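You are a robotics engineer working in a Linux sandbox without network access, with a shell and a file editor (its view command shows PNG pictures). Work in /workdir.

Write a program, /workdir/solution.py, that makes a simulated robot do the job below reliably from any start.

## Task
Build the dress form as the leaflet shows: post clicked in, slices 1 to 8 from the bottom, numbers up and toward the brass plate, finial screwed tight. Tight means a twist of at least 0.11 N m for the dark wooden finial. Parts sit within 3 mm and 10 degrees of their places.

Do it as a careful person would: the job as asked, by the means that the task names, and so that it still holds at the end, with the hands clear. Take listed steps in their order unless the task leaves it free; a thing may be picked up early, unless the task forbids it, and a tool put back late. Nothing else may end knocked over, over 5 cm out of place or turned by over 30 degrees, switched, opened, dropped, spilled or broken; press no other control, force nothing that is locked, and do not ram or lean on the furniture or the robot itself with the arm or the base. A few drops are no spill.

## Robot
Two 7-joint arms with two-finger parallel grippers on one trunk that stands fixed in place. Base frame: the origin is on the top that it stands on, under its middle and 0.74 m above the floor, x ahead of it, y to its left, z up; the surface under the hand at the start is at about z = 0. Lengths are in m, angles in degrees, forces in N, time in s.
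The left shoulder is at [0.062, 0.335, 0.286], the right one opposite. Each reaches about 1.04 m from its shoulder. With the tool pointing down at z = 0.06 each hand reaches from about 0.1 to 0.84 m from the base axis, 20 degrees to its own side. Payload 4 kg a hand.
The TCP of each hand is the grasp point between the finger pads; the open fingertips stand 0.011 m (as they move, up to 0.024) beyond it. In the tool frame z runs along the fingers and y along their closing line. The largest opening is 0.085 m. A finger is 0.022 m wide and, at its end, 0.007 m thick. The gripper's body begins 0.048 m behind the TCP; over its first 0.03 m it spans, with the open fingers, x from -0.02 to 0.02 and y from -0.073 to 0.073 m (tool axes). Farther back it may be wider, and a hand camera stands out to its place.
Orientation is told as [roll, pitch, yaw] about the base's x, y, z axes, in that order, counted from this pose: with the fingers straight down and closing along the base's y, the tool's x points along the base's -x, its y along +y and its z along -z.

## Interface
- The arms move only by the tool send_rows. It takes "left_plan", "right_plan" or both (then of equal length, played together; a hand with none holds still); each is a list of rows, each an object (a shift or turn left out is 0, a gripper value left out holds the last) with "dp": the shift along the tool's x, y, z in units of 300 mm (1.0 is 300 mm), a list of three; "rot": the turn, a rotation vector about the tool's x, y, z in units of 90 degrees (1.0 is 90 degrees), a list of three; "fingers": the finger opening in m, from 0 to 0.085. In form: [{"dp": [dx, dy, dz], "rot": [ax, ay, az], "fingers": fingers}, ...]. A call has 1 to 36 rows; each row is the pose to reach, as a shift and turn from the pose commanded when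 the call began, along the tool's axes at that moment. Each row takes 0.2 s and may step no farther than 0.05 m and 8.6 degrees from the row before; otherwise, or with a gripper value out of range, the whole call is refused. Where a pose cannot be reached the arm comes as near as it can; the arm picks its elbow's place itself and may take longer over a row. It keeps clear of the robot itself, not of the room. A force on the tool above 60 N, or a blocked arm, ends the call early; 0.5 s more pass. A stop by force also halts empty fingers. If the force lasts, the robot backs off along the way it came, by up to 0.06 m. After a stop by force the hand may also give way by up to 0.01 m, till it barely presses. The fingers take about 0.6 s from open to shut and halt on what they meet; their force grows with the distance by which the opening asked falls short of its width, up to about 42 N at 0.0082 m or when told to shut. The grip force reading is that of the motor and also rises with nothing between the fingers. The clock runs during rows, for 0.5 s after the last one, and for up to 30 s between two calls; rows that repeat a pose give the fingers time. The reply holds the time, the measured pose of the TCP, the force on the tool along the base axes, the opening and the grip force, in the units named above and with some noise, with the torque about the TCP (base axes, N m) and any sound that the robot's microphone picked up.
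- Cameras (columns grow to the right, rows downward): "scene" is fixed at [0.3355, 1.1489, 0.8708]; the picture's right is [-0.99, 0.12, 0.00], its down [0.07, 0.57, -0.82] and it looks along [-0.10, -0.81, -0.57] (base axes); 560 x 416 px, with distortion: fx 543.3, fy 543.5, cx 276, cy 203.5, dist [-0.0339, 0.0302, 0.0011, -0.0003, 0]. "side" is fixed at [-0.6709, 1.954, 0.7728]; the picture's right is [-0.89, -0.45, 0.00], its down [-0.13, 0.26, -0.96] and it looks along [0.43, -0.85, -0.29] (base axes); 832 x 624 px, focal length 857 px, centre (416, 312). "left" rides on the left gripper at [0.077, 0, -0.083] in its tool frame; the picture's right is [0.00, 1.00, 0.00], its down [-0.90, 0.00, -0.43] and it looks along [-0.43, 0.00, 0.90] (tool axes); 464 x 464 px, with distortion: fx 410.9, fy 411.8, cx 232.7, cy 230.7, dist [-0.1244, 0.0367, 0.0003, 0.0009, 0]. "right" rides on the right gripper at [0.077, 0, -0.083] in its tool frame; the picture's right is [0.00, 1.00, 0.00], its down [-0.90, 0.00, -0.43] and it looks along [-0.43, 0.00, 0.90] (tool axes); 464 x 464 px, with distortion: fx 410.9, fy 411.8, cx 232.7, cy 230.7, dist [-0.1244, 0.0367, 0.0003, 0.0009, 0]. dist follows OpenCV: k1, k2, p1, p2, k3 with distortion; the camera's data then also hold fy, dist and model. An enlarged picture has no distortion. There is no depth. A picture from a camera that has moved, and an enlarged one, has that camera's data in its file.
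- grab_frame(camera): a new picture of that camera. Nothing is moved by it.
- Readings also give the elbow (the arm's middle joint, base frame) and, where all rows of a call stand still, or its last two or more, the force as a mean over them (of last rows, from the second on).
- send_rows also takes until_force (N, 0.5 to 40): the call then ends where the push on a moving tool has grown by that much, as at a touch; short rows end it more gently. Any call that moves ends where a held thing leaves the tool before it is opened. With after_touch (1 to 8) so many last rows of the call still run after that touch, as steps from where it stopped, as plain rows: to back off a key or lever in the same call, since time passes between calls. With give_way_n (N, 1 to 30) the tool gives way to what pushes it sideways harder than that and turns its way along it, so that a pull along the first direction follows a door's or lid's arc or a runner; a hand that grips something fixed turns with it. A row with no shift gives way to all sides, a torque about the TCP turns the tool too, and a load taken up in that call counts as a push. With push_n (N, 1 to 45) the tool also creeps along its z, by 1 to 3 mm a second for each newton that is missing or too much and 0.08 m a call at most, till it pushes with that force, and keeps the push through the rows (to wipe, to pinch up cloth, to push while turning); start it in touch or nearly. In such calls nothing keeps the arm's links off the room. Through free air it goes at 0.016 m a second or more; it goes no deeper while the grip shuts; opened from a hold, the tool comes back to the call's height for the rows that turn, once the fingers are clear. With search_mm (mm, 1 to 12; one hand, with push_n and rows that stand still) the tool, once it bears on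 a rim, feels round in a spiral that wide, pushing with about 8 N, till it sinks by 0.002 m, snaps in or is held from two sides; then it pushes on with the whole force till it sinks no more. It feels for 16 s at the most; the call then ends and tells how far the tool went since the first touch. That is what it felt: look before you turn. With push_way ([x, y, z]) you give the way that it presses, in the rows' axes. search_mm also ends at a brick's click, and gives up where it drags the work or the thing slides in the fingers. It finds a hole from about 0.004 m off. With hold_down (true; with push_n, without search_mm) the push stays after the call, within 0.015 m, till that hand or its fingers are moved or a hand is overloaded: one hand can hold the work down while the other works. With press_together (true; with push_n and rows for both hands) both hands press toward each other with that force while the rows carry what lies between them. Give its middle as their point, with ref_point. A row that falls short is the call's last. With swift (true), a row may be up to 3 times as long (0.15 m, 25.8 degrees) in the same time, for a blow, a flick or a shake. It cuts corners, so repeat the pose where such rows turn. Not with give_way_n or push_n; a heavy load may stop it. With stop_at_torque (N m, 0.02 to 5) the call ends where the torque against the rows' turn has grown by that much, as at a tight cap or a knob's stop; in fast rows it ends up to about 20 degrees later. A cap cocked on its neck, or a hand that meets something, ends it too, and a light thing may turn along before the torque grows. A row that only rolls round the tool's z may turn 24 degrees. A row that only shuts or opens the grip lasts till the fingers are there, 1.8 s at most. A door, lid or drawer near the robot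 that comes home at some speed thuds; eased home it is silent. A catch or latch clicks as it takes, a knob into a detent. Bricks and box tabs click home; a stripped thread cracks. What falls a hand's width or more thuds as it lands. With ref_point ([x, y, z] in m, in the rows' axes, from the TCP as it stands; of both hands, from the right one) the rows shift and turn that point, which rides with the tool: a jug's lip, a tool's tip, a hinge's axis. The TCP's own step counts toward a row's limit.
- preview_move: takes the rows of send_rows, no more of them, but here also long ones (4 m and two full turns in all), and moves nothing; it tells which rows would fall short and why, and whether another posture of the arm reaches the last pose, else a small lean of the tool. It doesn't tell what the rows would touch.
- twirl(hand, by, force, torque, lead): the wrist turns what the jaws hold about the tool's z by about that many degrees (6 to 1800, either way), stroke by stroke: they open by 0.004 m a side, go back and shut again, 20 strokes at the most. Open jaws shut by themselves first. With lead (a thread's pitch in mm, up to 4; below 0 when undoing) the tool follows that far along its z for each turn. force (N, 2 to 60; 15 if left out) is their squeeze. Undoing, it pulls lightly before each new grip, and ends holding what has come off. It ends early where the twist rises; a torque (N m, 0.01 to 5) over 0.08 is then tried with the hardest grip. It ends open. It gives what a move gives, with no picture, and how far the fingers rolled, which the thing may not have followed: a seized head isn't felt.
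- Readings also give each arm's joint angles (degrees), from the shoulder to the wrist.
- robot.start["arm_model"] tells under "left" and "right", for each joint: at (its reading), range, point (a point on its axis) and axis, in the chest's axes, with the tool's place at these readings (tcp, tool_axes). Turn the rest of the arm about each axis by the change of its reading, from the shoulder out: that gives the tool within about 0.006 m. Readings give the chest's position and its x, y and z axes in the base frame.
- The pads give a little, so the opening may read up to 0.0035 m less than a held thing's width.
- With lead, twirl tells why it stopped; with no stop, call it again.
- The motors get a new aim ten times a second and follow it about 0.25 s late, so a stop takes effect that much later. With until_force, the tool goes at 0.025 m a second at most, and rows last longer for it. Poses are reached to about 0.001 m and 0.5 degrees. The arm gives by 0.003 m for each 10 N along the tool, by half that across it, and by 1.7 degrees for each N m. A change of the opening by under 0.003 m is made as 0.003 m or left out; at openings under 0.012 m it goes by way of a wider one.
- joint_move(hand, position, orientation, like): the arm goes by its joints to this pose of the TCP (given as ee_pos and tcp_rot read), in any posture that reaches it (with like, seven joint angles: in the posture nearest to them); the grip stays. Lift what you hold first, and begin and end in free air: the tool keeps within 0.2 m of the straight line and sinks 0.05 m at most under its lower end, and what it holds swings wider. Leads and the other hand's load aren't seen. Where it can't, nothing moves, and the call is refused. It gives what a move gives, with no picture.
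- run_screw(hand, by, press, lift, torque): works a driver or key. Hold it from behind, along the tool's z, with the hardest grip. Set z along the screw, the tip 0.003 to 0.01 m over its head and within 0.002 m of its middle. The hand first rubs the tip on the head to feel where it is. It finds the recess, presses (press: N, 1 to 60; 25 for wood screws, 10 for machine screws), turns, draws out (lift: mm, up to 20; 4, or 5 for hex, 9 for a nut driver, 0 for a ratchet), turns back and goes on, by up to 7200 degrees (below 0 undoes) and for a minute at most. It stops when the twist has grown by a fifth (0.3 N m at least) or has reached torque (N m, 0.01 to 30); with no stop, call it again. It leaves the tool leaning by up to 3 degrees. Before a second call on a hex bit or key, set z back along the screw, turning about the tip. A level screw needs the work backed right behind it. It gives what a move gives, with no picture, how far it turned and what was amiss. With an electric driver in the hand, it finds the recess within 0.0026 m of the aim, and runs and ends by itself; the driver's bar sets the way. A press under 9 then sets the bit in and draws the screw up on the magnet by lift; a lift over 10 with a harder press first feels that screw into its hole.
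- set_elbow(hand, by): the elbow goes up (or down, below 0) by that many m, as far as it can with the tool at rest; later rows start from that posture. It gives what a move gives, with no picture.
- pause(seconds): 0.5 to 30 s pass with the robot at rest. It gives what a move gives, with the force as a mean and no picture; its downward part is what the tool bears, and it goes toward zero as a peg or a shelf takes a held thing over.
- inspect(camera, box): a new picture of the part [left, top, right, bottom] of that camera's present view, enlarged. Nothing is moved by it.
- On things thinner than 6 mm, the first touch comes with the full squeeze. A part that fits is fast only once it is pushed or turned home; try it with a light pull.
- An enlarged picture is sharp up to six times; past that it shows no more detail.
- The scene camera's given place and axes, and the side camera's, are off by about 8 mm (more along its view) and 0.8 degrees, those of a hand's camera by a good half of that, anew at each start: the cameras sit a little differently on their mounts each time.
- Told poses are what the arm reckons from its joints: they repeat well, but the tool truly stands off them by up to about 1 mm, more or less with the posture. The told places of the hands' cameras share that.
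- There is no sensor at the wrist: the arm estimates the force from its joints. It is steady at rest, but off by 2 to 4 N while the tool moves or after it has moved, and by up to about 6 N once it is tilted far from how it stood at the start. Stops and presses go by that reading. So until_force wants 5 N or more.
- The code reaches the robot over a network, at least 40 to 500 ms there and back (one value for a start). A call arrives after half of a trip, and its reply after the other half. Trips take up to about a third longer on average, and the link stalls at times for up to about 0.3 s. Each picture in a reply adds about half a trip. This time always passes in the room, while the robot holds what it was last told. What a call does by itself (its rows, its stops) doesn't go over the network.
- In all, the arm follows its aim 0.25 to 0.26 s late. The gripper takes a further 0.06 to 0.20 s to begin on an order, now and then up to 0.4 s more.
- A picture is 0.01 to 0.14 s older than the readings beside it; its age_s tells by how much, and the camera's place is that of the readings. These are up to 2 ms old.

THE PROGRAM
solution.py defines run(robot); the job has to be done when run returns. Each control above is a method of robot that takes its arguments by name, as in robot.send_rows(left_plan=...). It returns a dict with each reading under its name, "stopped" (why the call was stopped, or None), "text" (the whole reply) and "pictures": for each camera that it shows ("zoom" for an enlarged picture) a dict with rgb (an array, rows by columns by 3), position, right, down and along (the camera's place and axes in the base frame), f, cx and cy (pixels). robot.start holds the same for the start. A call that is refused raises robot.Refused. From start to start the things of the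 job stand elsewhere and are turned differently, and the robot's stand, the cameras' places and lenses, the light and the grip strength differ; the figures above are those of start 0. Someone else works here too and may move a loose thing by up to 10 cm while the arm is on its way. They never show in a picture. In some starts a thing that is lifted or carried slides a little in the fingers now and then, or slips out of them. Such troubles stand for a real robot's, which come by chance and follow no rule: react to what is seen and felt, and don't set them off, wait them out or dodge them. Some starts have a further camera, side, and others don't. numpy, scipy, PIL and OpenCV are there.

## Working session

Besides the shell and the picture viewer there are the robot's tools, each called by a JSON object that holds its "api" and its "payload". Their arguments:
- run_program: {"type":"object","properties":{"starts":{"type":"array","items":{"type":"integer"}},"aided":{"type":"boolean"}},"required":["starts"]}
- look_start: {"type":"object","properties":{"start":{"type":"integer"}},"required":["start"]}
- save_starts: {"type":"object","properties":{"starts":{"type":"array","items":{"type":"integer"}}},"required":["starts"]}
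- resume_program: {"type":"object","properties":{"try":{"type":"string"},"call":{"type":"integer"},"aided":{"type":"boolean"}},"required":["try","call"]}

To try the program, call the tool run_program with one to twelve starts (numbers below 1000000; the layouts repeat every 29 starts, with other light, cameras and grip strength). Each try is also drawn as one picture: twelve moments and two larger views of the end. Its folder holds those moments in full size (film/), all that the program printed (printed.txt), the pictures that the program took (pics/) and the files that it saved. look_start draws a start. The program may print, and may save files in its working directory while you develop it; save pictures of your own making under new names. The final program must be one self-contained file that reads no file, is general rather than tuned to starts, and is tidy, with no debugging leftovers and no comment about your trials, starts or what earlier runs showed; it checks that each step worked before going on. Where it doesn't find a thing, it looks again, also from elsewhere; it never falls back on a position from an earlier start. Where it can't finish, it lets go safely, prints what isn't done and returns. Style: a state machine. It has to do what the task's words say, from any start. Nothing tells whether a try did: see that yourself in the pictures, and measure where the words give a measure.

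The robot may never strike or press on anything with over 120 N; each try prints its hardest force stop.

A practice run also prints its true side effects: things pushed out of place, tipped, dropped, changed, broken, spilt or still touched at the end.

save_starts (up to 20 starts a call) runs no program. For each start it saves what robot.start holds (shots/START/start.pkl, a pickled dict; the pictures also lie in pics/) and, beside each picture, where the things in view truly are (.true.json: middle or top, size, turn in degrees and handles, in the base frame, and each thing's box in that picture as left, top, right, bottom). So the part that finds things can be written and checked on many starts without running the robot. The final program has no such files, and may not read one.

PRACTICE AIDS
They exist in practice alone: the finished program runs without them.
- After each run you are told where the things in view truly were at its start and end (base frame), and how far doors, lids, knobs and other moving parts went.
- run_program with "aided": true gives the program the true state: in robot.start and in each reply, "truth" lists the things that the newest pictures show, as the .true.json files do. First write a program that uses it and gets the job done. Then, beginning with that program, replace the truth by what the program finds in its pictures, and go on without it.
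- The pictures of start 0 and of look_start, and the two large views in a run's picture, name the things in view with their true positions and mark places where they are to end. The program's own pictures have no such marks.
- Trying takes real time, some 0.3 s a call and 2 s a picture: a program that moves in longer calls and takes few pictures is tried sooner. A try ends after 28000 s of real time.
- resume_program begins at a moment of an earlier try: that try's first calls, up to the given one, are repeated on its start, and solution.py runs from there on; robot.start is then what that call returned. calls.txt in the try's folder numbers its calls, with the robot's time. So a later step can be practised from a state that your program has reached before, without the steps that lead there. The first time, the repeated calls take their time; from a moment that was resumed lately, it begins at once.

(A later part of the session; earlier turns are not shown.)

```bash
cd /workdir && cat src/f_fitting.py src/g_finding.py
```

```text
# --------------------------------------------------------------------------------------------------------------
# Fitting shapes to the edges in pictures
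# --------------------------------------------------------------------------------------------------------------

EDGE_NOISE = 0.35 * MM
NARROWING = (4, 3, 2, 1.4, 1, 0.7, 0.5, 0.4)

# How far a fit may shift a thing along the three axes, and turn it about them.
FREE = (0.03, 0.03, 0.03, 30, 30, 30)
LEVEL = (0.03, 0.03, 1e-5, 0.01, 0.01, 30)
FIXED = (1e-6,) * 6
JITTER = (0.0005, 0.0005, 0.001, 0.04, 0.04, 0.04)
MOUNT = (0.006, 0.006, 0.008, 0.6, 0.6, 0.6)


@dataclass(eq=False)
class Body:
    """A shape at a pose, with the share of its edges that the last fit found in the pictures."""
    shape: Shape
    pose: np.ndarray
    match: float = 0.0

    @property
    def middle(self):
        return apply(self.pose, self.shape.middle)

    @property
    def tilt(self):
        return angle_between(self.pose[:3, 2], Z)

    @property
    def solids(self):
        return [Solid(self.pose @ block.frame, block.half, block.rounding) for block in self.shape.blocks]


def visible_edges(picture, body, covers=()):
    """The indices of the body's edge points that the picture should show, and how much each counts."""
    eye, shape = picture.frame[:3, 3], body.shape
    index, outline = shape.edges(apply(inverse(body.pose), eye))
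    points = apply(body.pose, shape.points[index])
    seen = picture.shows(points)
    for cover in (body, *covers):
        back = inverse(cover.pose)
        seen[seen] = ~cover.shape.hides(apply(back, eye), apply(back, points[seen]))
    index, outline = index[seen], outline[seen]
    across = np.linalg.norm(np.cross(unit(points[seen] - eye), shape.tangents[index] @ body.pose[:3, :3].T), axis=1)
    return index, across * shape.spans[index] / MM * np.where(outline, 1, 0.6)


def find_edges(picture, body, index, reach):
    """For each edge point: its normal in the picture, the offset (pixels) of the likeliest edge, and how clear that is."""
    points = body.shape.points[index]
    pixels, depths = picture.project(apply(body.pose, points))
    run = unit(picture.project(apply(body.pose, points + MM * body.shape.tangents[index]))[0] - pixels)
    normals = run[:, ::-1] * (1, -1)
    width = max(reach * picture.focal / depths.mean(), 1.5)
    stride = max(width / 10, 1)
    offsets = stride * np.arange(-int(2 * width / stride) - 3, int(2 * width / stride) + 4)
    lines = pixels[:, None] + offsets[:, None] * normals[:, None]
    profile = sum(sample(picture.rgb, lines + side * run[:, None]) for side in (-2, 0, 2)) / 3
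    step, mean = profile[:, 2:] - profile[:, :-2], (profile[:, 2:] + profile[:, :-2]) / 2 + 12
    shade = (step * unit(mean)).sum(axis=2, keepdims=True)
    slope = np.hypot(shade[..., 0], 3 * np.linalg.norm(step - shade * unit(mean), axis=2))
    contrast = (slope / np.linalg.norm(mean, axis=2))[:, 1:-1]
    before, here, after = slope[:, :-2], slope[:, 1:-1], slope[:, 2:]
    peak = (here >= before) & (here > after) & (sample(picture.open_view, lines[:, 2:-2]) > 0)
    spots = offsets[2:-2] + stride * peak * (after - before) / np.maximum(4 * here - 2 * before - 2 * after, 1e-6)
    merit = peak * contrast ** 2 / (contrast ** 2 + 0.06 ** 2) * np.exp(-0.5 * (spots / width) ** 2)
    rows, best = np.arange(len(pixels)), merit.argmax(axis=1)
    return normals, spots[rows, best], merit[rows, best]


def nudged(frame, change):
    return frame @ pose(from_rotation_vector(change[3:]), change[:3])


def levers(points, pulls):
    """How edge points move along their pulls, per metre of shift and per degree of turn about the origin."""
    return np.hstack([pulls, np.radians(np.cross(points, pulls))])


def fit(body, pictures, play=FREE, reaches=NARROWING, covers=(), calibrate=None, about=None):
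    """Move the body till its edges lie on those in the pictures; the reaches (mm) narrow the search step by step.
    The play counts about the given pose, or else about the body's middle and along the base's axes.
    Each of several pictures may sit a little off its told place; a camera to calibrate may move on its mount."""
    jitter = JITTER if len(pictures) > 1 else FIXED
    stiffness = 1 / np.concatenate([play, MOUNT if calibrate else FIXED, *[jitter] * len(pictures)]) ** 2
    frames = [np.eye(4), calibrate.correction if calibrate else np.eye(4), *(p.jitter for p in pictures)]
    total = np.array([np.append(frame[:3, 3], rotation_vector(frame[:3, :3])) for frame in frames])
    anchor = inverse(body.pose) @ (pose(place=body.middle) if about is None else about)
    for reach in np.array(reaches) * MM:
        pivot = body.pose @ anchor
        rows, misses, merits, found, expected = [], [], [], 0.0, 8.0
        for number, picture in enumerate(pictures, 2):
            index, weights = visible_edges(picture, body, covers)
            if len(index) < 4:
                continue
            normals, offsets, merit = find_edges(picture, body, index, reach)
            points = apply(body.pose, body.shape.points[index])
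            local = apply(inverse(picture.frame), points)
            pulls = np.column_stack([normals, -(normals * local[:, :2]).sum(axis=1) / local[:, 2]])
            row = np.zeros((len(index), *total.shape))
            row[:, 0] = levers(apply(inverse(pivot), points), pulls @ picture.frame[:3, :3].T @ pivot[:3, :3])
            row[:, number] = -levers(local, pulls)
            row[:, 1] = row[:, number] * (picture.camera is calibrate)
            rows.append(row.reshape(len(index), -1))
            misses.append(offsets * local[:, 2] / picture.focal)
            merits.append(merit * weights * min(1, 120 / weights.sum()))
            found, expected = found + merit @ weights, expected + weights.sum()
        body.match = found / expected
        if not rows:
            break
        rows, misses, merits = np.vstack(rows), np.concatenate(misses), np.concatenate(merits)
        change = np.zeros(total.size)
        for _ in range(4):
            trust = merits / (1 + ((misses - rows @ change) / (0.5 * reach)) ** 2) / max(EDGE_NOISE, reach) ** 2
            change = np.linalg.solve((rows.T * trust) @ rows + np.diag(stiffness),
                                     rows.T @ (trust * misses) - stiffness * total.ravel())
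        change = change.reshape(total.shape)
        total += change
        body.pose = nudged(pivot, change[0]) @ inverse(anchor)
        if calibrate:
            calibrate.correction = nudged(calibrate.correction, change[1])
        for picture, step in zip(pictures, change[2:]):
            picture.jitter = nudged(picture.jitter, step)
    for picture in pictures:
        picture.jitter = np.eye(4)
    return body


# --------------------------------------------------------------------------------------------------------------
# Recognising the parts
# --------------------------------------------------------------------------------------------------------------

LEAFLET_WIDTH = 0.42
BOARD_SIDE, BOARD_HEIGHT = 0.26, 0.008


def silhouette(picture, body, scale=1.0, size=None, offset=(0, 0)):
    """The body's filled outline in the picture, or in a scaled and shifted copy of that size."""
    rings = np.int32(16 * (picture.project(apply(body.pose, body.shape.rings))[0] * scale + offset).clip(-999, 999))
    mask = np.zeros(size or picture.open_view.shape, np.uint8)
    for pair in zip(rings, rings[1:]):
        cv2.fillConvexPoly(mask, cv2.convexHull(np.vstack(pair)), 1, shift=4)
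    return mask


def sphere_axes(count):
    heights = np.linspace(1, -1, count)
    ways = np.sqrt(1 - heights ** 2)[:, None] * direction(137.5 * np.arange(count)) + heights[:, None] * Z
    return np.array([axes_along(way) for way in ways])


def filled(mask):
    return ndimage.binary_fill_holes(mask).astype(np.float32)


class Sighting:
    """A coarse copy of a picture's coloured patches about a spot, to try outlines against."""

    def __init__(self, picture, spot, colour):
        self.picture = picture
        pixel, depth = picture.project(spot)
        self.scale = depth / picture.focal / (1.2 * MM)
        patches = cv2.GaussianBlur(filled(picture.colours[colour]), (0, 0), 0.4 / self.scale)
        self.offset = 64 - pixel * self.scale
        warp = np.column_stack([self.scale * np.eye(2), self.offset])
        self.patches = cv2.warpAffine(patches, warp, (129, 129))

    def best_place(self, body):
        """How well the body's outline can cover a patch, and the ray to its middle when it does."""
        pixel = self.picture.project(body.middle)[0]
        half = min(int(np.linalg.norm(body.shape.half[[0, 2]]) / (1.2 * MM)) + 5, 52)
        inside = silhouette(self.picture, body, self.scale, (2 * half + 1,) * 2, half - pixel * self.scale)
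        kernel = 1.8 * inside - 0.8 * cv2.dilate(inside, np.ones((7, 7)))
        window = self.patches[52 - half:77 + half, 52 - half:77 + half]
        scores = cv2.matchTemplate(window, kernel.astype(np.float32), cv2.TM_CCORR) / max(inside.sum(), 1)
        _, score, _, corner = cv2.minMaxLoc(scores)
        return score, self.picture.rays((np.array(corner) + 52 - self.offset) / self.scale)


def resting(shape, axes, spot, floor):
    """A body with these axes whose middle is over the spot and whose lowest point is at the floor's height."""
    lowest = ((shape.rings - shape.middle) @ axes[2]).min()
    return Body(shape, pose(axes, np.append(spot[:2], floor - lowest) - axes @ shape.middle))


def guesses(shape, attitudes, spot, sightings):
    """The shape in each attitude, placed where it covers the patches best, with that score; the best first."""
    rated = []
    for axes in attitudes:
        body = resting(shape, axes, spot, 0.004)
        scores, rays = zip(*(sighting.best_place(body) for sighting in sightings))
        middle = meeting_point([sighting.picture.frame[:3, 3] for sighting in sightings], rays, body.middle)
        body.pose = shifted(body.pose, middle - body.middle)
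        rated.append((np.mean(scores), body))
    return sorted(rated, key=lambda entry: -entry[0])


def number_shown(name, body, pictures):
    """How well the slice's own number is seen where it belongs: a correlation."""
    number = int(name[-1])
    size = 0.68 if number == 8 else 1.0
    across, down = np.meshgrid(np.arange(8) - 3.5, np.arange(13) + 0.5)
    cells = apply(body.pose, np.stack([size * across, -6.1 - size * down, np.full_like(down, 18)], axis=2) * MM)
    wanted, best = DIGITS[number - 1] - DIGITS[number - 1].mean(), 0.0
    for picture in pictures:
        ink = -np.log(sample(picture.rgb, picture.project(cells)[0])[..., 0] + 10)
        if picture.shows(cells).all():
            best = max(best, (wanted * ink).mean() / (wanted.std() * np.hypot(ink.std(), 0.08)))
    return best


def likeness(name, body, pictures):
    """How sure it is that the fitted body is this part, by its edges, its colour and its number."""
    masks = [(silhouette(picture, body) & picture.open_view > 0, picture.colours) for picture in pictures]
    own = sum((inside & colours[COLOURS[name]]).sum() for inside, colours in masks)
    share = own / (sum(inside.sum() for inside, _ in masks) + 1)
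    marked = 1.0
    if name.startswith('slice'):
        marked = 0.6 if body.tilt > 90 else min(1.0, 0.2 + number_shown(name, body, pictures))
    return body.match * min(1.0, 0.5 + share) * marked


def attitudes_of(name):
    if name in ROUND:
        return sphere_axes(120)[:60 if name in REVERSIBLE else None]
    upright = turn(Z, np.arange(0, 360, 15))
    return upright[:12] if name == 'holder' else np.concatenate([upright, upright @ turn(Y, 180)])


def recognise(spot, pictures, names):
    """Which of the named parts the pictures show at the spot: (likeness, name, body)."""
    sightings = [Sighting(picture, spot, 'warm') for picture in pictures]
    tries = [(cover, name, body) for name in names
             for cover, body in guesses(SHAPES[name], attitudes_of(name), spot, sightings)[:8]]
    least = max(cover for cover, _, _ in tries) - 0.25
    rated = [(likeness(name, fit(body, pictures), pictures), name, body) for cover, name, body in tries if cover > least]
    return max(rated, key=lambda entry: entry[0])


def patch_middles(picture, mask, least_radius):
    """The middles of a mask's patches on the table, with their radii; patches that touch are told apart."""
    depth = cv2.distanceTransform(mask.astype(np.uint8), cv2.DIST_L2, 5)
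    middles = []
    while depth.max() > 1.2:
        _, radius, _, pixel = cv2.minMaxLoc(depth)
        crest = ndimage.label(depth > 0.8 * radius)[0]
        crest = crest == crest[pixel[::-1]]
        inner = np.array(ndimage.center_of_mass(crest)[::-1])
        spot = picture.on_level(inner if mask[int(inner[1]), int(inner[0])] else pixel, 0.02)
        size = radius * picture.project(spot)[1] / picture.focal
        if size < least_radius:
            break
        middles.append((spot, size))
        depth[cv2.distanceTransform(np.uint8(~crest), cv2.DIST_L2, 5) < 1.3 * radius + 2] = 0
    return middles


def find_foot(picture):
    """The foot, where the picture shows a black disc of its size with a brass plate on it."""
    table = picture.level(PLATE[2])
    for spot, radius in patch_middles(picture, filled(picture.colours['black']) > 0, 0.035):
        body = guesses(SHAPES['foot'], [np.eye(3)], spot, [Sighting(picture, spot, 'black')])[0][1]
        away = np.linalg.norm(table[..., :2] - body.middle[:2], axis=2)
        plate = picture.colours['warm'] & (away > 0.032) & (away < 0.048)
        if radius < 0.075 and plate.sum() > 20:
            axes = turn(Z, heading(np.median(table[plate], axis=0) - body.middle) - heading(PLATE))
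            body = fit(resting(body.shape, axes, body.middle, 0), [picture], (0.03, 0.03, 0.01, 1, 1, 30))
            if body.match > 0.5:
                return body
    return None


def calibrate(foot, pictures):
    """Fit the foot and the camera's place on its mount together. Tells whether all the pictures then agree."""
    for picture in pictures:
        alone = guesses(foot.shape, [foot.pose[:3, :3]], foot.middle, [Sighting(picture, foot.middle, 'black')])[0][1]
        fit(alone, [picture], (0.03, 0.03, 0.03, 1, 1, 30))
        picture.jitter = inverse(picture.frame) @ foot.pose @ inverse(alone.pose) @ picture.frame
    fit(foot, pictures, LEVEL, (2, 2, 1.4, 1, 0.7, 0.5, 0.4, 0.4), calibrate=pictures[0].camera)
    apart = [fit(Body(foot.shape, foot.pose), [picture]) for picture in pictures]
    return all(body.match > 0.5 and np.linalg.norm(body.middle - foot.middle) < 3 * MM for body in apart)


def post_lines(picture, searched):
    """Likely places and directions of a lying post in the searched part of a picture: two long edges close together,
    colourless between them, and a collar near one end."""
    cell, size = 1.25 * MM, 600
    light = np.log(picture.rgb.mean(axis=2) + 12)
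    plain = np.float32(searched & ~picture.colours['warm'] & ~picture.colours['green'])
    middle = picture.on_level(picture.centre, 0.014)
    corners = size * np.array([(0, 0), (1, 0), (1, 1), (0, 1)], np.float32)
    found = []
    for angle in np.arange(0, 180, 1.5):
        frame = pose(turn(Z, angle), middle)
        spots = apply(frame, cell * np.pad(corners - size / 2, ((0, 0), (0, 1))))
        warp = cv2.getPerspectiveTransform(np.float32(picture.project(spots)[0]), corners)
        level, free = (cv2.warpPerspective(image, warp, (size, size)) for image in (light, plain))
        along = np.abs(cv2.blur(cv2.Sobel(level, -1, 0, 1), (9, 1)))
        across = np.abs(cv2.blur(cv2.Sobel(level, -1, 1, 0), (1, 3)))
        lines, flanks = cv2.blur(along / (along + 0.2), (150, 1)), cv2.blur(across / (across + 0.2), (5, 3))
        bar = np.max([np.minimum(np.roll(lines, half, 0), np.roll(lines, -half, 0)) for half in (3, 4, 5, 6)], axis=0)
        bar *= cv2.blur(free, (170, 3)) ** 2
        collar = np.minimum(np.roll(flanks, 9, 0), np.roll(flanks, -9, 0))
        for way in (1, -1):
            _, score, _, pixel = cv2.minMaxLoc(bar * (0.05 + np.roll(collar, 78 * way, 1)))
            found.append((score, apply(frame, np.append(cell * (np.array(pixel) - size / 2), 0)), way * frame[:3, 0]))
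    best = []
    for score, spot, way in sorted(found, key=lambda entry: -entry[0]):
        if len(best) < 4 and score > 0.03 and all(np.linalg.norm(spot - s) > 0.008 or way @ w < 0.99 for s, w in best):
            best.append((spot, way))
    return best


def ends_match(frame, pictures, covers, reach):
    """How well the post's collar and tip show where a post at this pose has them; its bar matches any two lines."""
    covers = [Body(SHAPES['post'], frame), *covers]
    return float(np.prod([fit(Body(end, frame), pictures, FIXED, (reach,), covers).match + 0.05
                          for end in (COLLAR, POST_TIP)]) ** 0.5)


def fit_lying_post(spot, way, pictures, covers):
    """The post along that line, slid, swapped end for end and rolled till it matches best: (likeness, body)."""
    shape, play = SHAPES['post'], (0.03, 0.03, 0.002, 30, 30, 30)

    def laid(middle, axis, roll=0):
        axes = axes_along(axis * (1, 1, 0) - 0.05 * Z, Z) @ turn(Z, roll)
        return Body(shape, pose(axes, middle - axes @ shape.middle))

    bar = fit(laid(spot, way), pictures, play, covers=covers)
    way = bar.pose[:3, 2]
    slid = [laid(bar.middle + shift * way, end * way) for shift in np.arange(-0.06, 0.06, 0.003) for end in (1, -1)]
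    best = max(slid, key=lambda body: ends_match(body.pose, pictures, [], 1.5))
    rolled = [fit(laid(best.middle, best.pose[:3, 2], roll), pictures, play, covers=covers) for roll in (0, 45, 90, 135)]
    return max(((body.match * ends_match(body.pose, pictures, covers, 0.6), body) for body in rolled),
               key=lambda entry: entry[0])


def find_leaflet(pictures):
    """The leaflet as a solid, from the print that two pictures of its face have in common."""
    detector = cv2.SIFT_create(contrastThreshold=0.02)
    (keys_a, marks_a), (keys_b, marks_b) = (
        detector.detectAndCompute(np.uint8(p.rgb.mean(axis=2)), p.open_view) for p in pictures)
    if min(len(keys_a), len(keys_b)) < 30:
        return None
    eyes, points = [picture.frame[:3, 3] for picture in pictures], []
    for pair in cv2.BFMatcher(crossCheck=True).match(marks_a, marks_b):
        a, b = pictures[0].rays(keys_a[pair.queryIdx].pt), pictures[1].rays(keys_b[pair.trainIdx].pt)
        (far, _, gap), *_ = np.linalg.lstsq(np.column_stack([a, -b, unit(np.cross(a, b))]), eyes[1] - eyes[0])
        if abs(gap) < 2.5 * MM and far > 0.2:
            points.append(eyes[0] + far * a)
    points = np.array([point for point in points if point[2] > 0.015]).reshape(-1, 3)
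    if len(points) < 30:
        return None
    planes = points[np.random.default_rng(0).integers(len(points), size=(300, 3))]
    normals = unit(np.cross(planes[:, 1] - planes[:, 0], planes[:, 2] - planes[:, 0]))
    near = np.abs(points @ normals.T - (planes[:, 0] * normals).sum(axis=1)) < 3 * MM
    face = points[near[:, (near.sum(axis=0) * normals.any(axis=1)).argmax()]]
    if len(face) < 25:
        return None
    middle = face.mean(axis=0)
    normal = np.linalg.svd(face - middle, full_matrices=False)[2][2]
    axes = axes_along(normal * np.sign(normal[2]), Z)
    sideways = (face - middle) @ axes[:, 1]
    foot_line = middle - axes[:, 0] * middle[2] / axes[2, 0] + axes[:, 1] * (sideways.min() + sideways.max()) / 2
    width = LEAFLET_WIDTH / 2 + max(0.004, (LEAFLET_WIDTH - np.ptp(sideways)) / 2 - 0.01)
    return Solid(pose(axes, foot_line + axes @ (0.16, 0, -0.1)), (0.17, width, 0.1))


def find_boards(picture):
    """The green boards that the picture shows whole."""
    labels, count = ndimage.label(cv2.morphologyEx(np.uint8(picture.colours['green']), cv2.MORPH_CLOSE, np.ones((13, 13))))
    boards = []
    for label in np.flatnonzero(np.bincount(labels.ravel())[1:] > 3000) + 1:
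        points = picture.on_level(np.argwhere(labels == label)[:, ::-1], BOARD_HEIGHT)
        middle, sides, angle = cv2.minAreaRect(np.float32(points[:, :2]))
        if np.abs(np.array(sides) - BOARD_SIDE).max() < 0.015:
            boards.append(Solid(pose(turn(Z, angle), (*middle, 0)), (*np.array(sides) / 2, BOARD_HEIGHT)))
    return boards
```

```bash
cd /workdir && cat src/h_table.py src/i_looking.py src/dev.py
```

```text
# --------------------------------------------------------------------------------------------------------------
# What is known of the table
# --------------------------------------------------------------------------------------------------------------

TABLE_TOP = barrier((0, 0, 0), Z)
ELBOW_ROOM = 0.68
SEARCHED_SIDEWAYS = 0.6
TALLEST = 0.27
SURE = 0.42


class Table:
    """The form as far as it is built, the loose things about it, and the places that have not been seen yet."""

    def __init__(self):
        self.foot, self.built, self.loose = None, [], {}
        self.leaflet, self.boards, self.clutter = None, [], []
        self.unseen = {'all': barrier((0, 0, TALLEST), Z)}
        self.middle, self.far_end = 0.06, 0.68

    def seat(self, name):
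        return self.foot.pose @ pose(place=(0, 0, SEATS[name]))

    @property
    def form(self):
        return [self.foot] + [Body(SHAPES[name], self.seat(name)) for name in self.built] if self.foot else []

    def bodies(self, without=None):
        return self.form + [body for name, body in self.loose.items() if name != without]

    def supports(self):
        """What parts rest on, and fingertips may come very close to."""
        return [TABLE_TOP, *self.boards] + [s for body in self.form if body.shape is not SHAPES['post'] for s in body.solids]

    def hindrances(self, without=None):
        solids = [barrier((self.far_end, 0, 0), -X), barrier((0, self.middle - ELBOW_ROOM, 0), Y)]
        solids += [*self.unseen.values(), *self.clutter] + ([self.leaflet] if self.leaflet else [])
        bodies = self.form[1:2] + [body for name, body in self.loose.items() if name != without]
        return solids + [solid for body in bodies for solid in body.solids]

    def solids(self, without=None):
        return self.supports() + self.hindrances(without)

    def floor(self, points, margin=2 * MM):
        """The height of the table or board under each point; the boards count as wider by the margin."""
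        return np.where(distances(points * (1, 1, 0), self.boards) < margin, BOARD_HEIGHT, 0.0)

    def settle(self, body):
        """Take a body that nearly lies flat to lie flat, and one that nearly touches the floor to rest on it."""
        axes = body.pose[:3, :3]
        if min(body.tilt, 180 - body.tilt) < 2.5:
            axes = axes_along(Z * np.sign(axes[2, 2]), axes[:, 0])
            body.pose = pose(axes, body.middle - axes @ body.shape.middle)
        points = apply(body.pose, body.shape.points)
        gap = (points[:, 2] - self.floor(points, -3 * MM)).min()
        if abs(gap) < 3.5 * MM:
            body.pose = shifted(body.pose, -gap * Z)
        return body

    def settled(self, name, body):
        """How a part comes to lie when it is let go on the floor: one that only slants drops flat."""
        if min(body.tilt, 180 - body.tilt) > (65 if name.startswith('slice') else 20):
            return body
        axes = swing_onto(body.pose[:3, 2], Z * np.sign(body.pose[2, 2])) @ body.pose[:3, :3]
        return resting(body.shape, axes, body.middle, self.floor(body.middle))

    def free_spots(self, name, count):
        """Flat places to put a part down, the roomiest first and well apart."""
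        grid = np.array(list(itertools.product(np.arange(0.22, 0.52, 0.02), self.middle + np.arange(-0.5, 0.51, 0.02), [0])))
        slabs = [Solid(board.frame, (*board.half[:2], 1)) for board in self.boards]
        flat = np.abs(distances(grid, slabs)) > SHAPES[name].half[0] + 0.015
        grid[:, 2] = self.floor(grid)
        room = flat * distances(grid + 0.01 * Z, self.hindrances(name) + self.foot.solids)
        room *= 1 - 0.5 * np.linalg.norm(grid - (0.38, self.middle, 0), axis=1)
        spots = []
        while len(spots) < count and room.max() > 0.045:
            spots.append(grid[room.argmax()])
            room[np.linalg.norm(grid - spots[-1], axis=1) < 0.14] = 0
        return spots

    def missing(self):
        return [name for name in SEATS if name not in self.built and name not in self.loose]

    def searched(self, picture):
        """The pixels that show the work area, and not the leaflet, the form or the robot."""
        points = picture.level(0.015)
        area = (np.abs(points[..., 1] - self.middle) < SEARCHED_SIDEWAYS) & (np.abs(points[..., 0] - 0.41) < 0.3)
        for height in np.arange(0.012, TALLEST, 0.02):
            area[area] = distances(picture.level(height)[area], [self.leaflet]) > 0
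        return area & (picture.open_view > 0) & ~covered(picture, self.form, 3)

    def unexplained(self, picture, margin):
        """The wooden or brass patches of a picture that no known body accounts for."""
        patches = filled(picture.colours['warm'] & self.searched(picture)) > 0
        return patches & ~covered(picture, self.loose.values(), margin)

    def forget_moved(self, picture):
        """Drop the loose things that the picture should show but does not."""
        for name, body in list(self.loose.items()):
            if picture.shows(apply(body.pose, body.shape.rings)).mean() > 0.9:
                found = fit(Body(body.shape, body.pose), [picture], (0.01, 0.01, 0.001, 3, 3, 30), (2, 1.5, 1, 1),
                            self.bodies(name))
                if found.match < 0.4 or np.linalg.norm(found.middle - body.middle) > 4 * MM:
                    del self.loose[name]

    def note_boards(self, picture):
        for board in find_boards(picture):
            self.boards = [old for old in self.boards if np.linalg.norm(old.frame[:3, 3] - board.frame[:3, 3]) > 0.15]
            self.boards.append(board)

    def note_parts(self, spots, pictures):
        """Recognise the thing at each spot in its close pictures."""
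        for spot, close in zip(spots, pictures):
            names = [name for name in COLOURS if name not in self.built and name not in self.loose]
            close = [picture for picture in close if picture.shows(spot)]
            if names and close and distances(spot, [s for body in self.loose.values() for s in body.solids]) > 0:
                sureness, name, body = recognise(spot, close, names)
                if sureness > SURE:
                    self.loose[name] = self.settle(body)

    def note_clutter(self, picture):
        """Whatever else shows counts as an obstacle: a low one if it is as thin as a peg."""
        self.clutter = [solid for solid in self.clutter if not picture.shows(solid.frame[:3, 3])]
        for spot, radius in patch_middles(picture, self.unexplained(picture, 2), 1.7 * MM):
            height, radius = (0.017, radius + 2 * MM) if radius < 5 * MM else (0.04, 1.8 * radius)
            self.clutter.append(rod(spot * (1, 1, 0), np.append(spot[:2], height), radius))


def covered(picture, bodies, margin):
    mask = np.zeros_like(picture.open_view)
    for body in bodies:
        mask |= silhouette(picture, body)
    return cv2.dilate(mask, np.ones((2 * margin + 1,) * 2)) > 0


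# --------------------------------------------------------------------------------------------------------------
# The two arms over the table, and how they look at it
# --------------------------------------------------------------------------------------------------------------

LOOK_DOWN = hand_axes(180, CAMERA_LEAN)
SURVEY_HEIGHT = 0.55


class Crew:
    """Both arms; one works while the other waits high up."""

    def __init__(self, robot):
        link = Link(robot)
        self.left, self.right = self.arms = Arm(link, 'left'), Arm(link, 'right')
        self.table = Table()

    def other(self, arm):
        return self.right if arm is self.left else self.left

    def obstacles(self, arm):
        other = self.other(arm)
        return self.table.solids() + other.kinematics.solids(other.joints)

    def park(self, arm):
        if not arm.parked:
            place = (0.34, arm.side * max(0.4, 0.38 + arm.side * self.table.middle), 0.66)
            arm.travel([[pose(hand_axes(180, 55) @ turn(Z, roll), place)] for roll in (0, 180)], self.obstacles(arm))
            arm.parked, arm.parked_solids = True, arm.kinematics.solids(arm.joints)

    def clear_away(self):
        for arm in self.arms:
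            with suppress(Trouble):
                self.park(arm)

    def travel(self, arm, paths):
        self.park(self.other(arm))
        return arm.travel(paths, self.obstacles(arm))

    def look_at(self, arm, point, distance, attitudes):
        self.travel(arm, [[arm.camera.viewpoint(point, distance, axes)] for axes in attitudes])

    def look_from(self, arm, point, distance, azimuth=0, slant=0):
        """Bring the camera to look at the point from about that azimuth, at that slant off the vertical."""
        self.look_at(arm, point, distance, [turn(direction(azimuth + spare + 90), slant) @ turn(Z, roll) @ LOOK_DOWN
                                            for spare in (0, -35, 35) for roll in (0, -30, 30, -60, 60)])

    def find_foot(self, arm):
        """Look down from one place after another till the foot shows."""
        known = [self.table.foot.middle[:2]] if self.table.foot else []
        for x, y in known + [(0.32, -0.08), (0.28, -0.22), (0.28, 0.08), (0.4, -0.08), (0.3, 0.25), (0.3, -0.35)]:
            self.look_from(arm, np.array([x, y, 0]), SURVEY_HEIGHT - 0.05)
            picture = arm.camera.shoot()
            arm.camera.balance(picture)
            foot = find_foot(picture)
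            if foot:
                return resting(foot.shape, turn(Z, heading(foot.pose[:3, 0])), foot.middle, 0)
        raise Trouble('the foot was not found')

    def calibrate(self, arm):
        """Find how the camera sits on its mount, from pictures of the foot from several sides."""
        table, camera = self.table, arm.camera
        foot = self.find_foot(arm)
        if not table.foot:
            table.middle = foot.middle[1]
            table.unseen = {'left': Solid(pose(place=(0.4, table.middle + 0.66, 0)), (0.25, 0.5, TALLEST)),
                            'right': Solid(pose(place=(0.4, table.middle - 0.66, 0)), (0.25, 0.5, TALLEST)),
                            'leaflet': Solid(pose(place=(0.68, table.middle, 0)), (0.2, 0.3, TALLEST)),
                            'middle': barrier((0, 0, 0.05), Z)}
        table.foot, pictures = foot, [camera.shoot(foot.middle, 0.08)]
        for azimuth, lean, distance in ((0, 0, 0.28), (90, 10, 0.3), (90, 45, 0.26), (165, 20, 0.24), (0, 25, 0.2)):
            attitudes = [hand_axes(180 - arm.side * azimuth + spare, lean) for spare in (0, -15, 15)]
            with suppress(NoWay):
                self.look_at(arm, foot.middle, distance, attitudes)
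                pictures.append(camera.shoot(foot.middle, 0.08))
        if len(pictures) < 4 or not calibrate(foot, pictures):
            raise Trouble(f'the {arm.name} camera could not be calibrated')
        arm.calibrated = True

    def find_leaflet(self, arm):
        for spread, slant in ((0.11, 12), (0.07, 22), (0.15, 5)):
            pictures = []
            for side in (arm.side, -arm.side):
                axes = turn(X, -side * 100 * spread) @ turn(Y, -slant) @ LOOK_DOWN
                self.look_at(arm, np.array([0.55, self.table.middle, 0.08]), 0.54, [axes])
                pictures.append(arm.camera.shoot())
            self.table.leaflet = find_leaflet(pictures)
            if self.table.leaflet:
                del self.table.unseen['leaflet']
                self.table.far_end = self.table.leaflet.frame[0, 3] + 0.04
                return
        raise Trouble('the leaflet was not found')

    def survey(self, arm, point, azimuth):
        """Look at the table about a point, from above and then aslant, and bring what is known of it up to date."""
        table, camera = self.table, arm.camera
        point = np.append(point[:2], 0)
        self.look_from(arm, point, SURVEY_HEIGHT)
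        above = camera.shoot()
        table.note_boards(above)
        table.forget_moved(above)
        spots = [spot for spot, _ in patch_middles(above, table.unexplained(above, 1), 8 * MM)]
        lines = post_lines(above, table.searched(above)) if 'post' in table.missing() else []
        close = [[camera.shoot(spot, 0.065)] for spot in spots]
        if spots or lines:
            self.look_from(arm, point, SURVEY_HEIGHT - 0.05, azimuth, 28)
            aslant = camera.shoot()
            for spot, pictures in zip(spots, close):
                pictures += [camera.shoot(spot, 0.065)] if aslant.shows(spot) else []
            table.note_parts(spots, close)
            if 'post' in table.missing():
                self.note_post(camera, lines + post_lines(aslant, table.searched(aslant)), [above, aslant])
        table.note_clutter(above)

    def note_post(self, camera, lines, pictures):
        """Try the post standing in its holder and lying along each of the lines; confirm the best by its ends."""
        table, covers = self.table, self.table.bodies()
        rated = [fit_lying_post(spot, way, pictures, covers) for spot, way in lines]
        if 'holder' in table.loose:
            standing = Body(SHAPES['post'], table.loose['holder'].pose @ pose(place=(0, 0, TENON_IN_HOLDER)))
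            fit(standing, pictures, covers=covers)
            rated.append((standing.match * ends_match(standing.pose, pictures, covers, 0.6), standing))
        for _, body in sorted(rated, key=lambda entry: -entry[0])[:2]:
            ends = [camera.shoot(apply(body.pose, (0, 0, along)), 0.05) for along in (0.035, 0.205)]
            fit(body, pictures + ends, covers=covers)
            if body.match * ends_match(body.pose, ends, covers, 0.6) > 0.3:
                table.loose['post'] = table.settle(body)
                return


import pickle, time, os
np.set_printoptions(precision=4, suppress=True, linewidth=200)
_LOG=[None]
def log(*a):
    if _LOG[0] is None: _LOG[0]=open('log.txt','w')
    print(*a,file=_LOG[0],flush=True)
class Spy:
    def __init__(s, robot):
        s.r = robot; s.start = robot.start; s.Refused = robot.Refused; s.n = 0; s.p = 0
        s.f = open('log.pkl', 'wb'); pickle.dump(('start', {}, robot.start), s.f)
    def note(s, *a):
        pickle.dump(('note', {}, a), s.f); s.f.flush()
    def __getattr__(s, name):
        def call(**k):
            try: r = getattr(s.r, name)(**k)
            except s.Refused as e:
                log('   REFUSED', name, e); pickle.dump(('refused', k, {'text': str(e)}), s.f); raise
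            s.n += 1
            q = r
            if name == 'inspect':
                z = r['pictures']['zoom']
                q = {**r, 'pictures': {'zoom': {**z, 'rgb': cv2.imencode('.png', np.asarray(z['rgb']))[1]}}}
            pickle.dump((name, k, q), s.f); s.f.flush()
            if 'left_ee_pos' in r:
                h = k.get('hand') or ('left' if 'left_plan' in k else 'right')
                extra = [l for l in r['text'].split('\n') if l and not l.startswith(('t:', 'left_', 'right_', 'chest')) and 'joints allow' not in l]
                o = {a: b for a, b in k.items() if a not in ('hand', 'left_plan', 'right_plan', 'position', 'orientation', 'like')}
                if 'like' in k: o = 'dq %.0f' % np.abs(np.array(k['like']) - r[h + '_joint angles']).max()
                log('  ', s.n, name[:5], h[0], r['t'], r[h + '_ee_pos'], r[h + '_tcp_rot'], 'F', r[h + '_force'], 'w', r[h + '_width'], r[h + '_grasp_force'], 'q', [int(x) for x in r[h + '_joint angles']], o or '', extra or '')
            else:
                log('  ', s.n, name, k['camera'][0], k['box'], 'pic', s.p); s.p += 1
            return r
        return call
def seen_as(tag, picture, *bodies):
    with open('fits.pkl', 'ab') as f:
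        pickle.dump((tag, picture.number, picture.camera.correction, picture.camera.white, [(next((n for n, s in SHAPES.items() if s is b.shape), None), b.pose.copy(), b.match) for b in bodies]), f)
_init = Picture.__init__
_count = itertools.count()
def _numbered(s, *a):
    _init(s, *a); s.number = next(_count)
Picture.__init__ = _numbered
import io
class _Pickler(pickle.Pickler):
    def persistent_id(s, o):
        if isinstance(o, Shape): return ('shape', next((n for n, x in SHAPES.items() if x is o), 'post'))
        if isinstance(o, type) and globals().get(o.__name__) is o and o.__module__ == Job.__module__: return ('class', o.__name__)
        if isinstance(o, Spy): return ('robot', 0)
        if isinstance(o, np.ndarray) and o.ndim == 3 and o.size > 100000: return ('zeros', o.shape)
def snapshot(job, state):
    b = io.BytesIO(); _Pickler(b).dump(job); spy = job.crew.left.link.robot
    log('STATE', state.__name__, job.name, spy.n)
    with open('snaps.pkl', 'ab') as f: pickle.dump((spy.n, state.__name__, job.name, b.getvalue()), f)
def snapshots(run):
    f, out = open(f'/workdir/runs/{run}/snaps.pkl', 'rb'), []
    while True:
        try: out.append(pickle.load(f))
        except EOFError: return out
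def restore(run, call, robot=None, state=None):
    class U(pickle.Unpickler):
        def persistent_load(s, p): return {'shape': lambda: SHAPES[p[1]], 'class': lambda: globals()[p[1]], 'robot': lambda: robot, 'zeros': lambda: np.zeros(p[1], np.uint8)}[p[0]]()
    n, name, _, data = next(e for e in snapshots(run) if e[0] == call and state in (None, e[1]))
    if robot: robot.n = call
    job = U(io.BytesIO(data)).load()
    return job, getattr(job, name)
```

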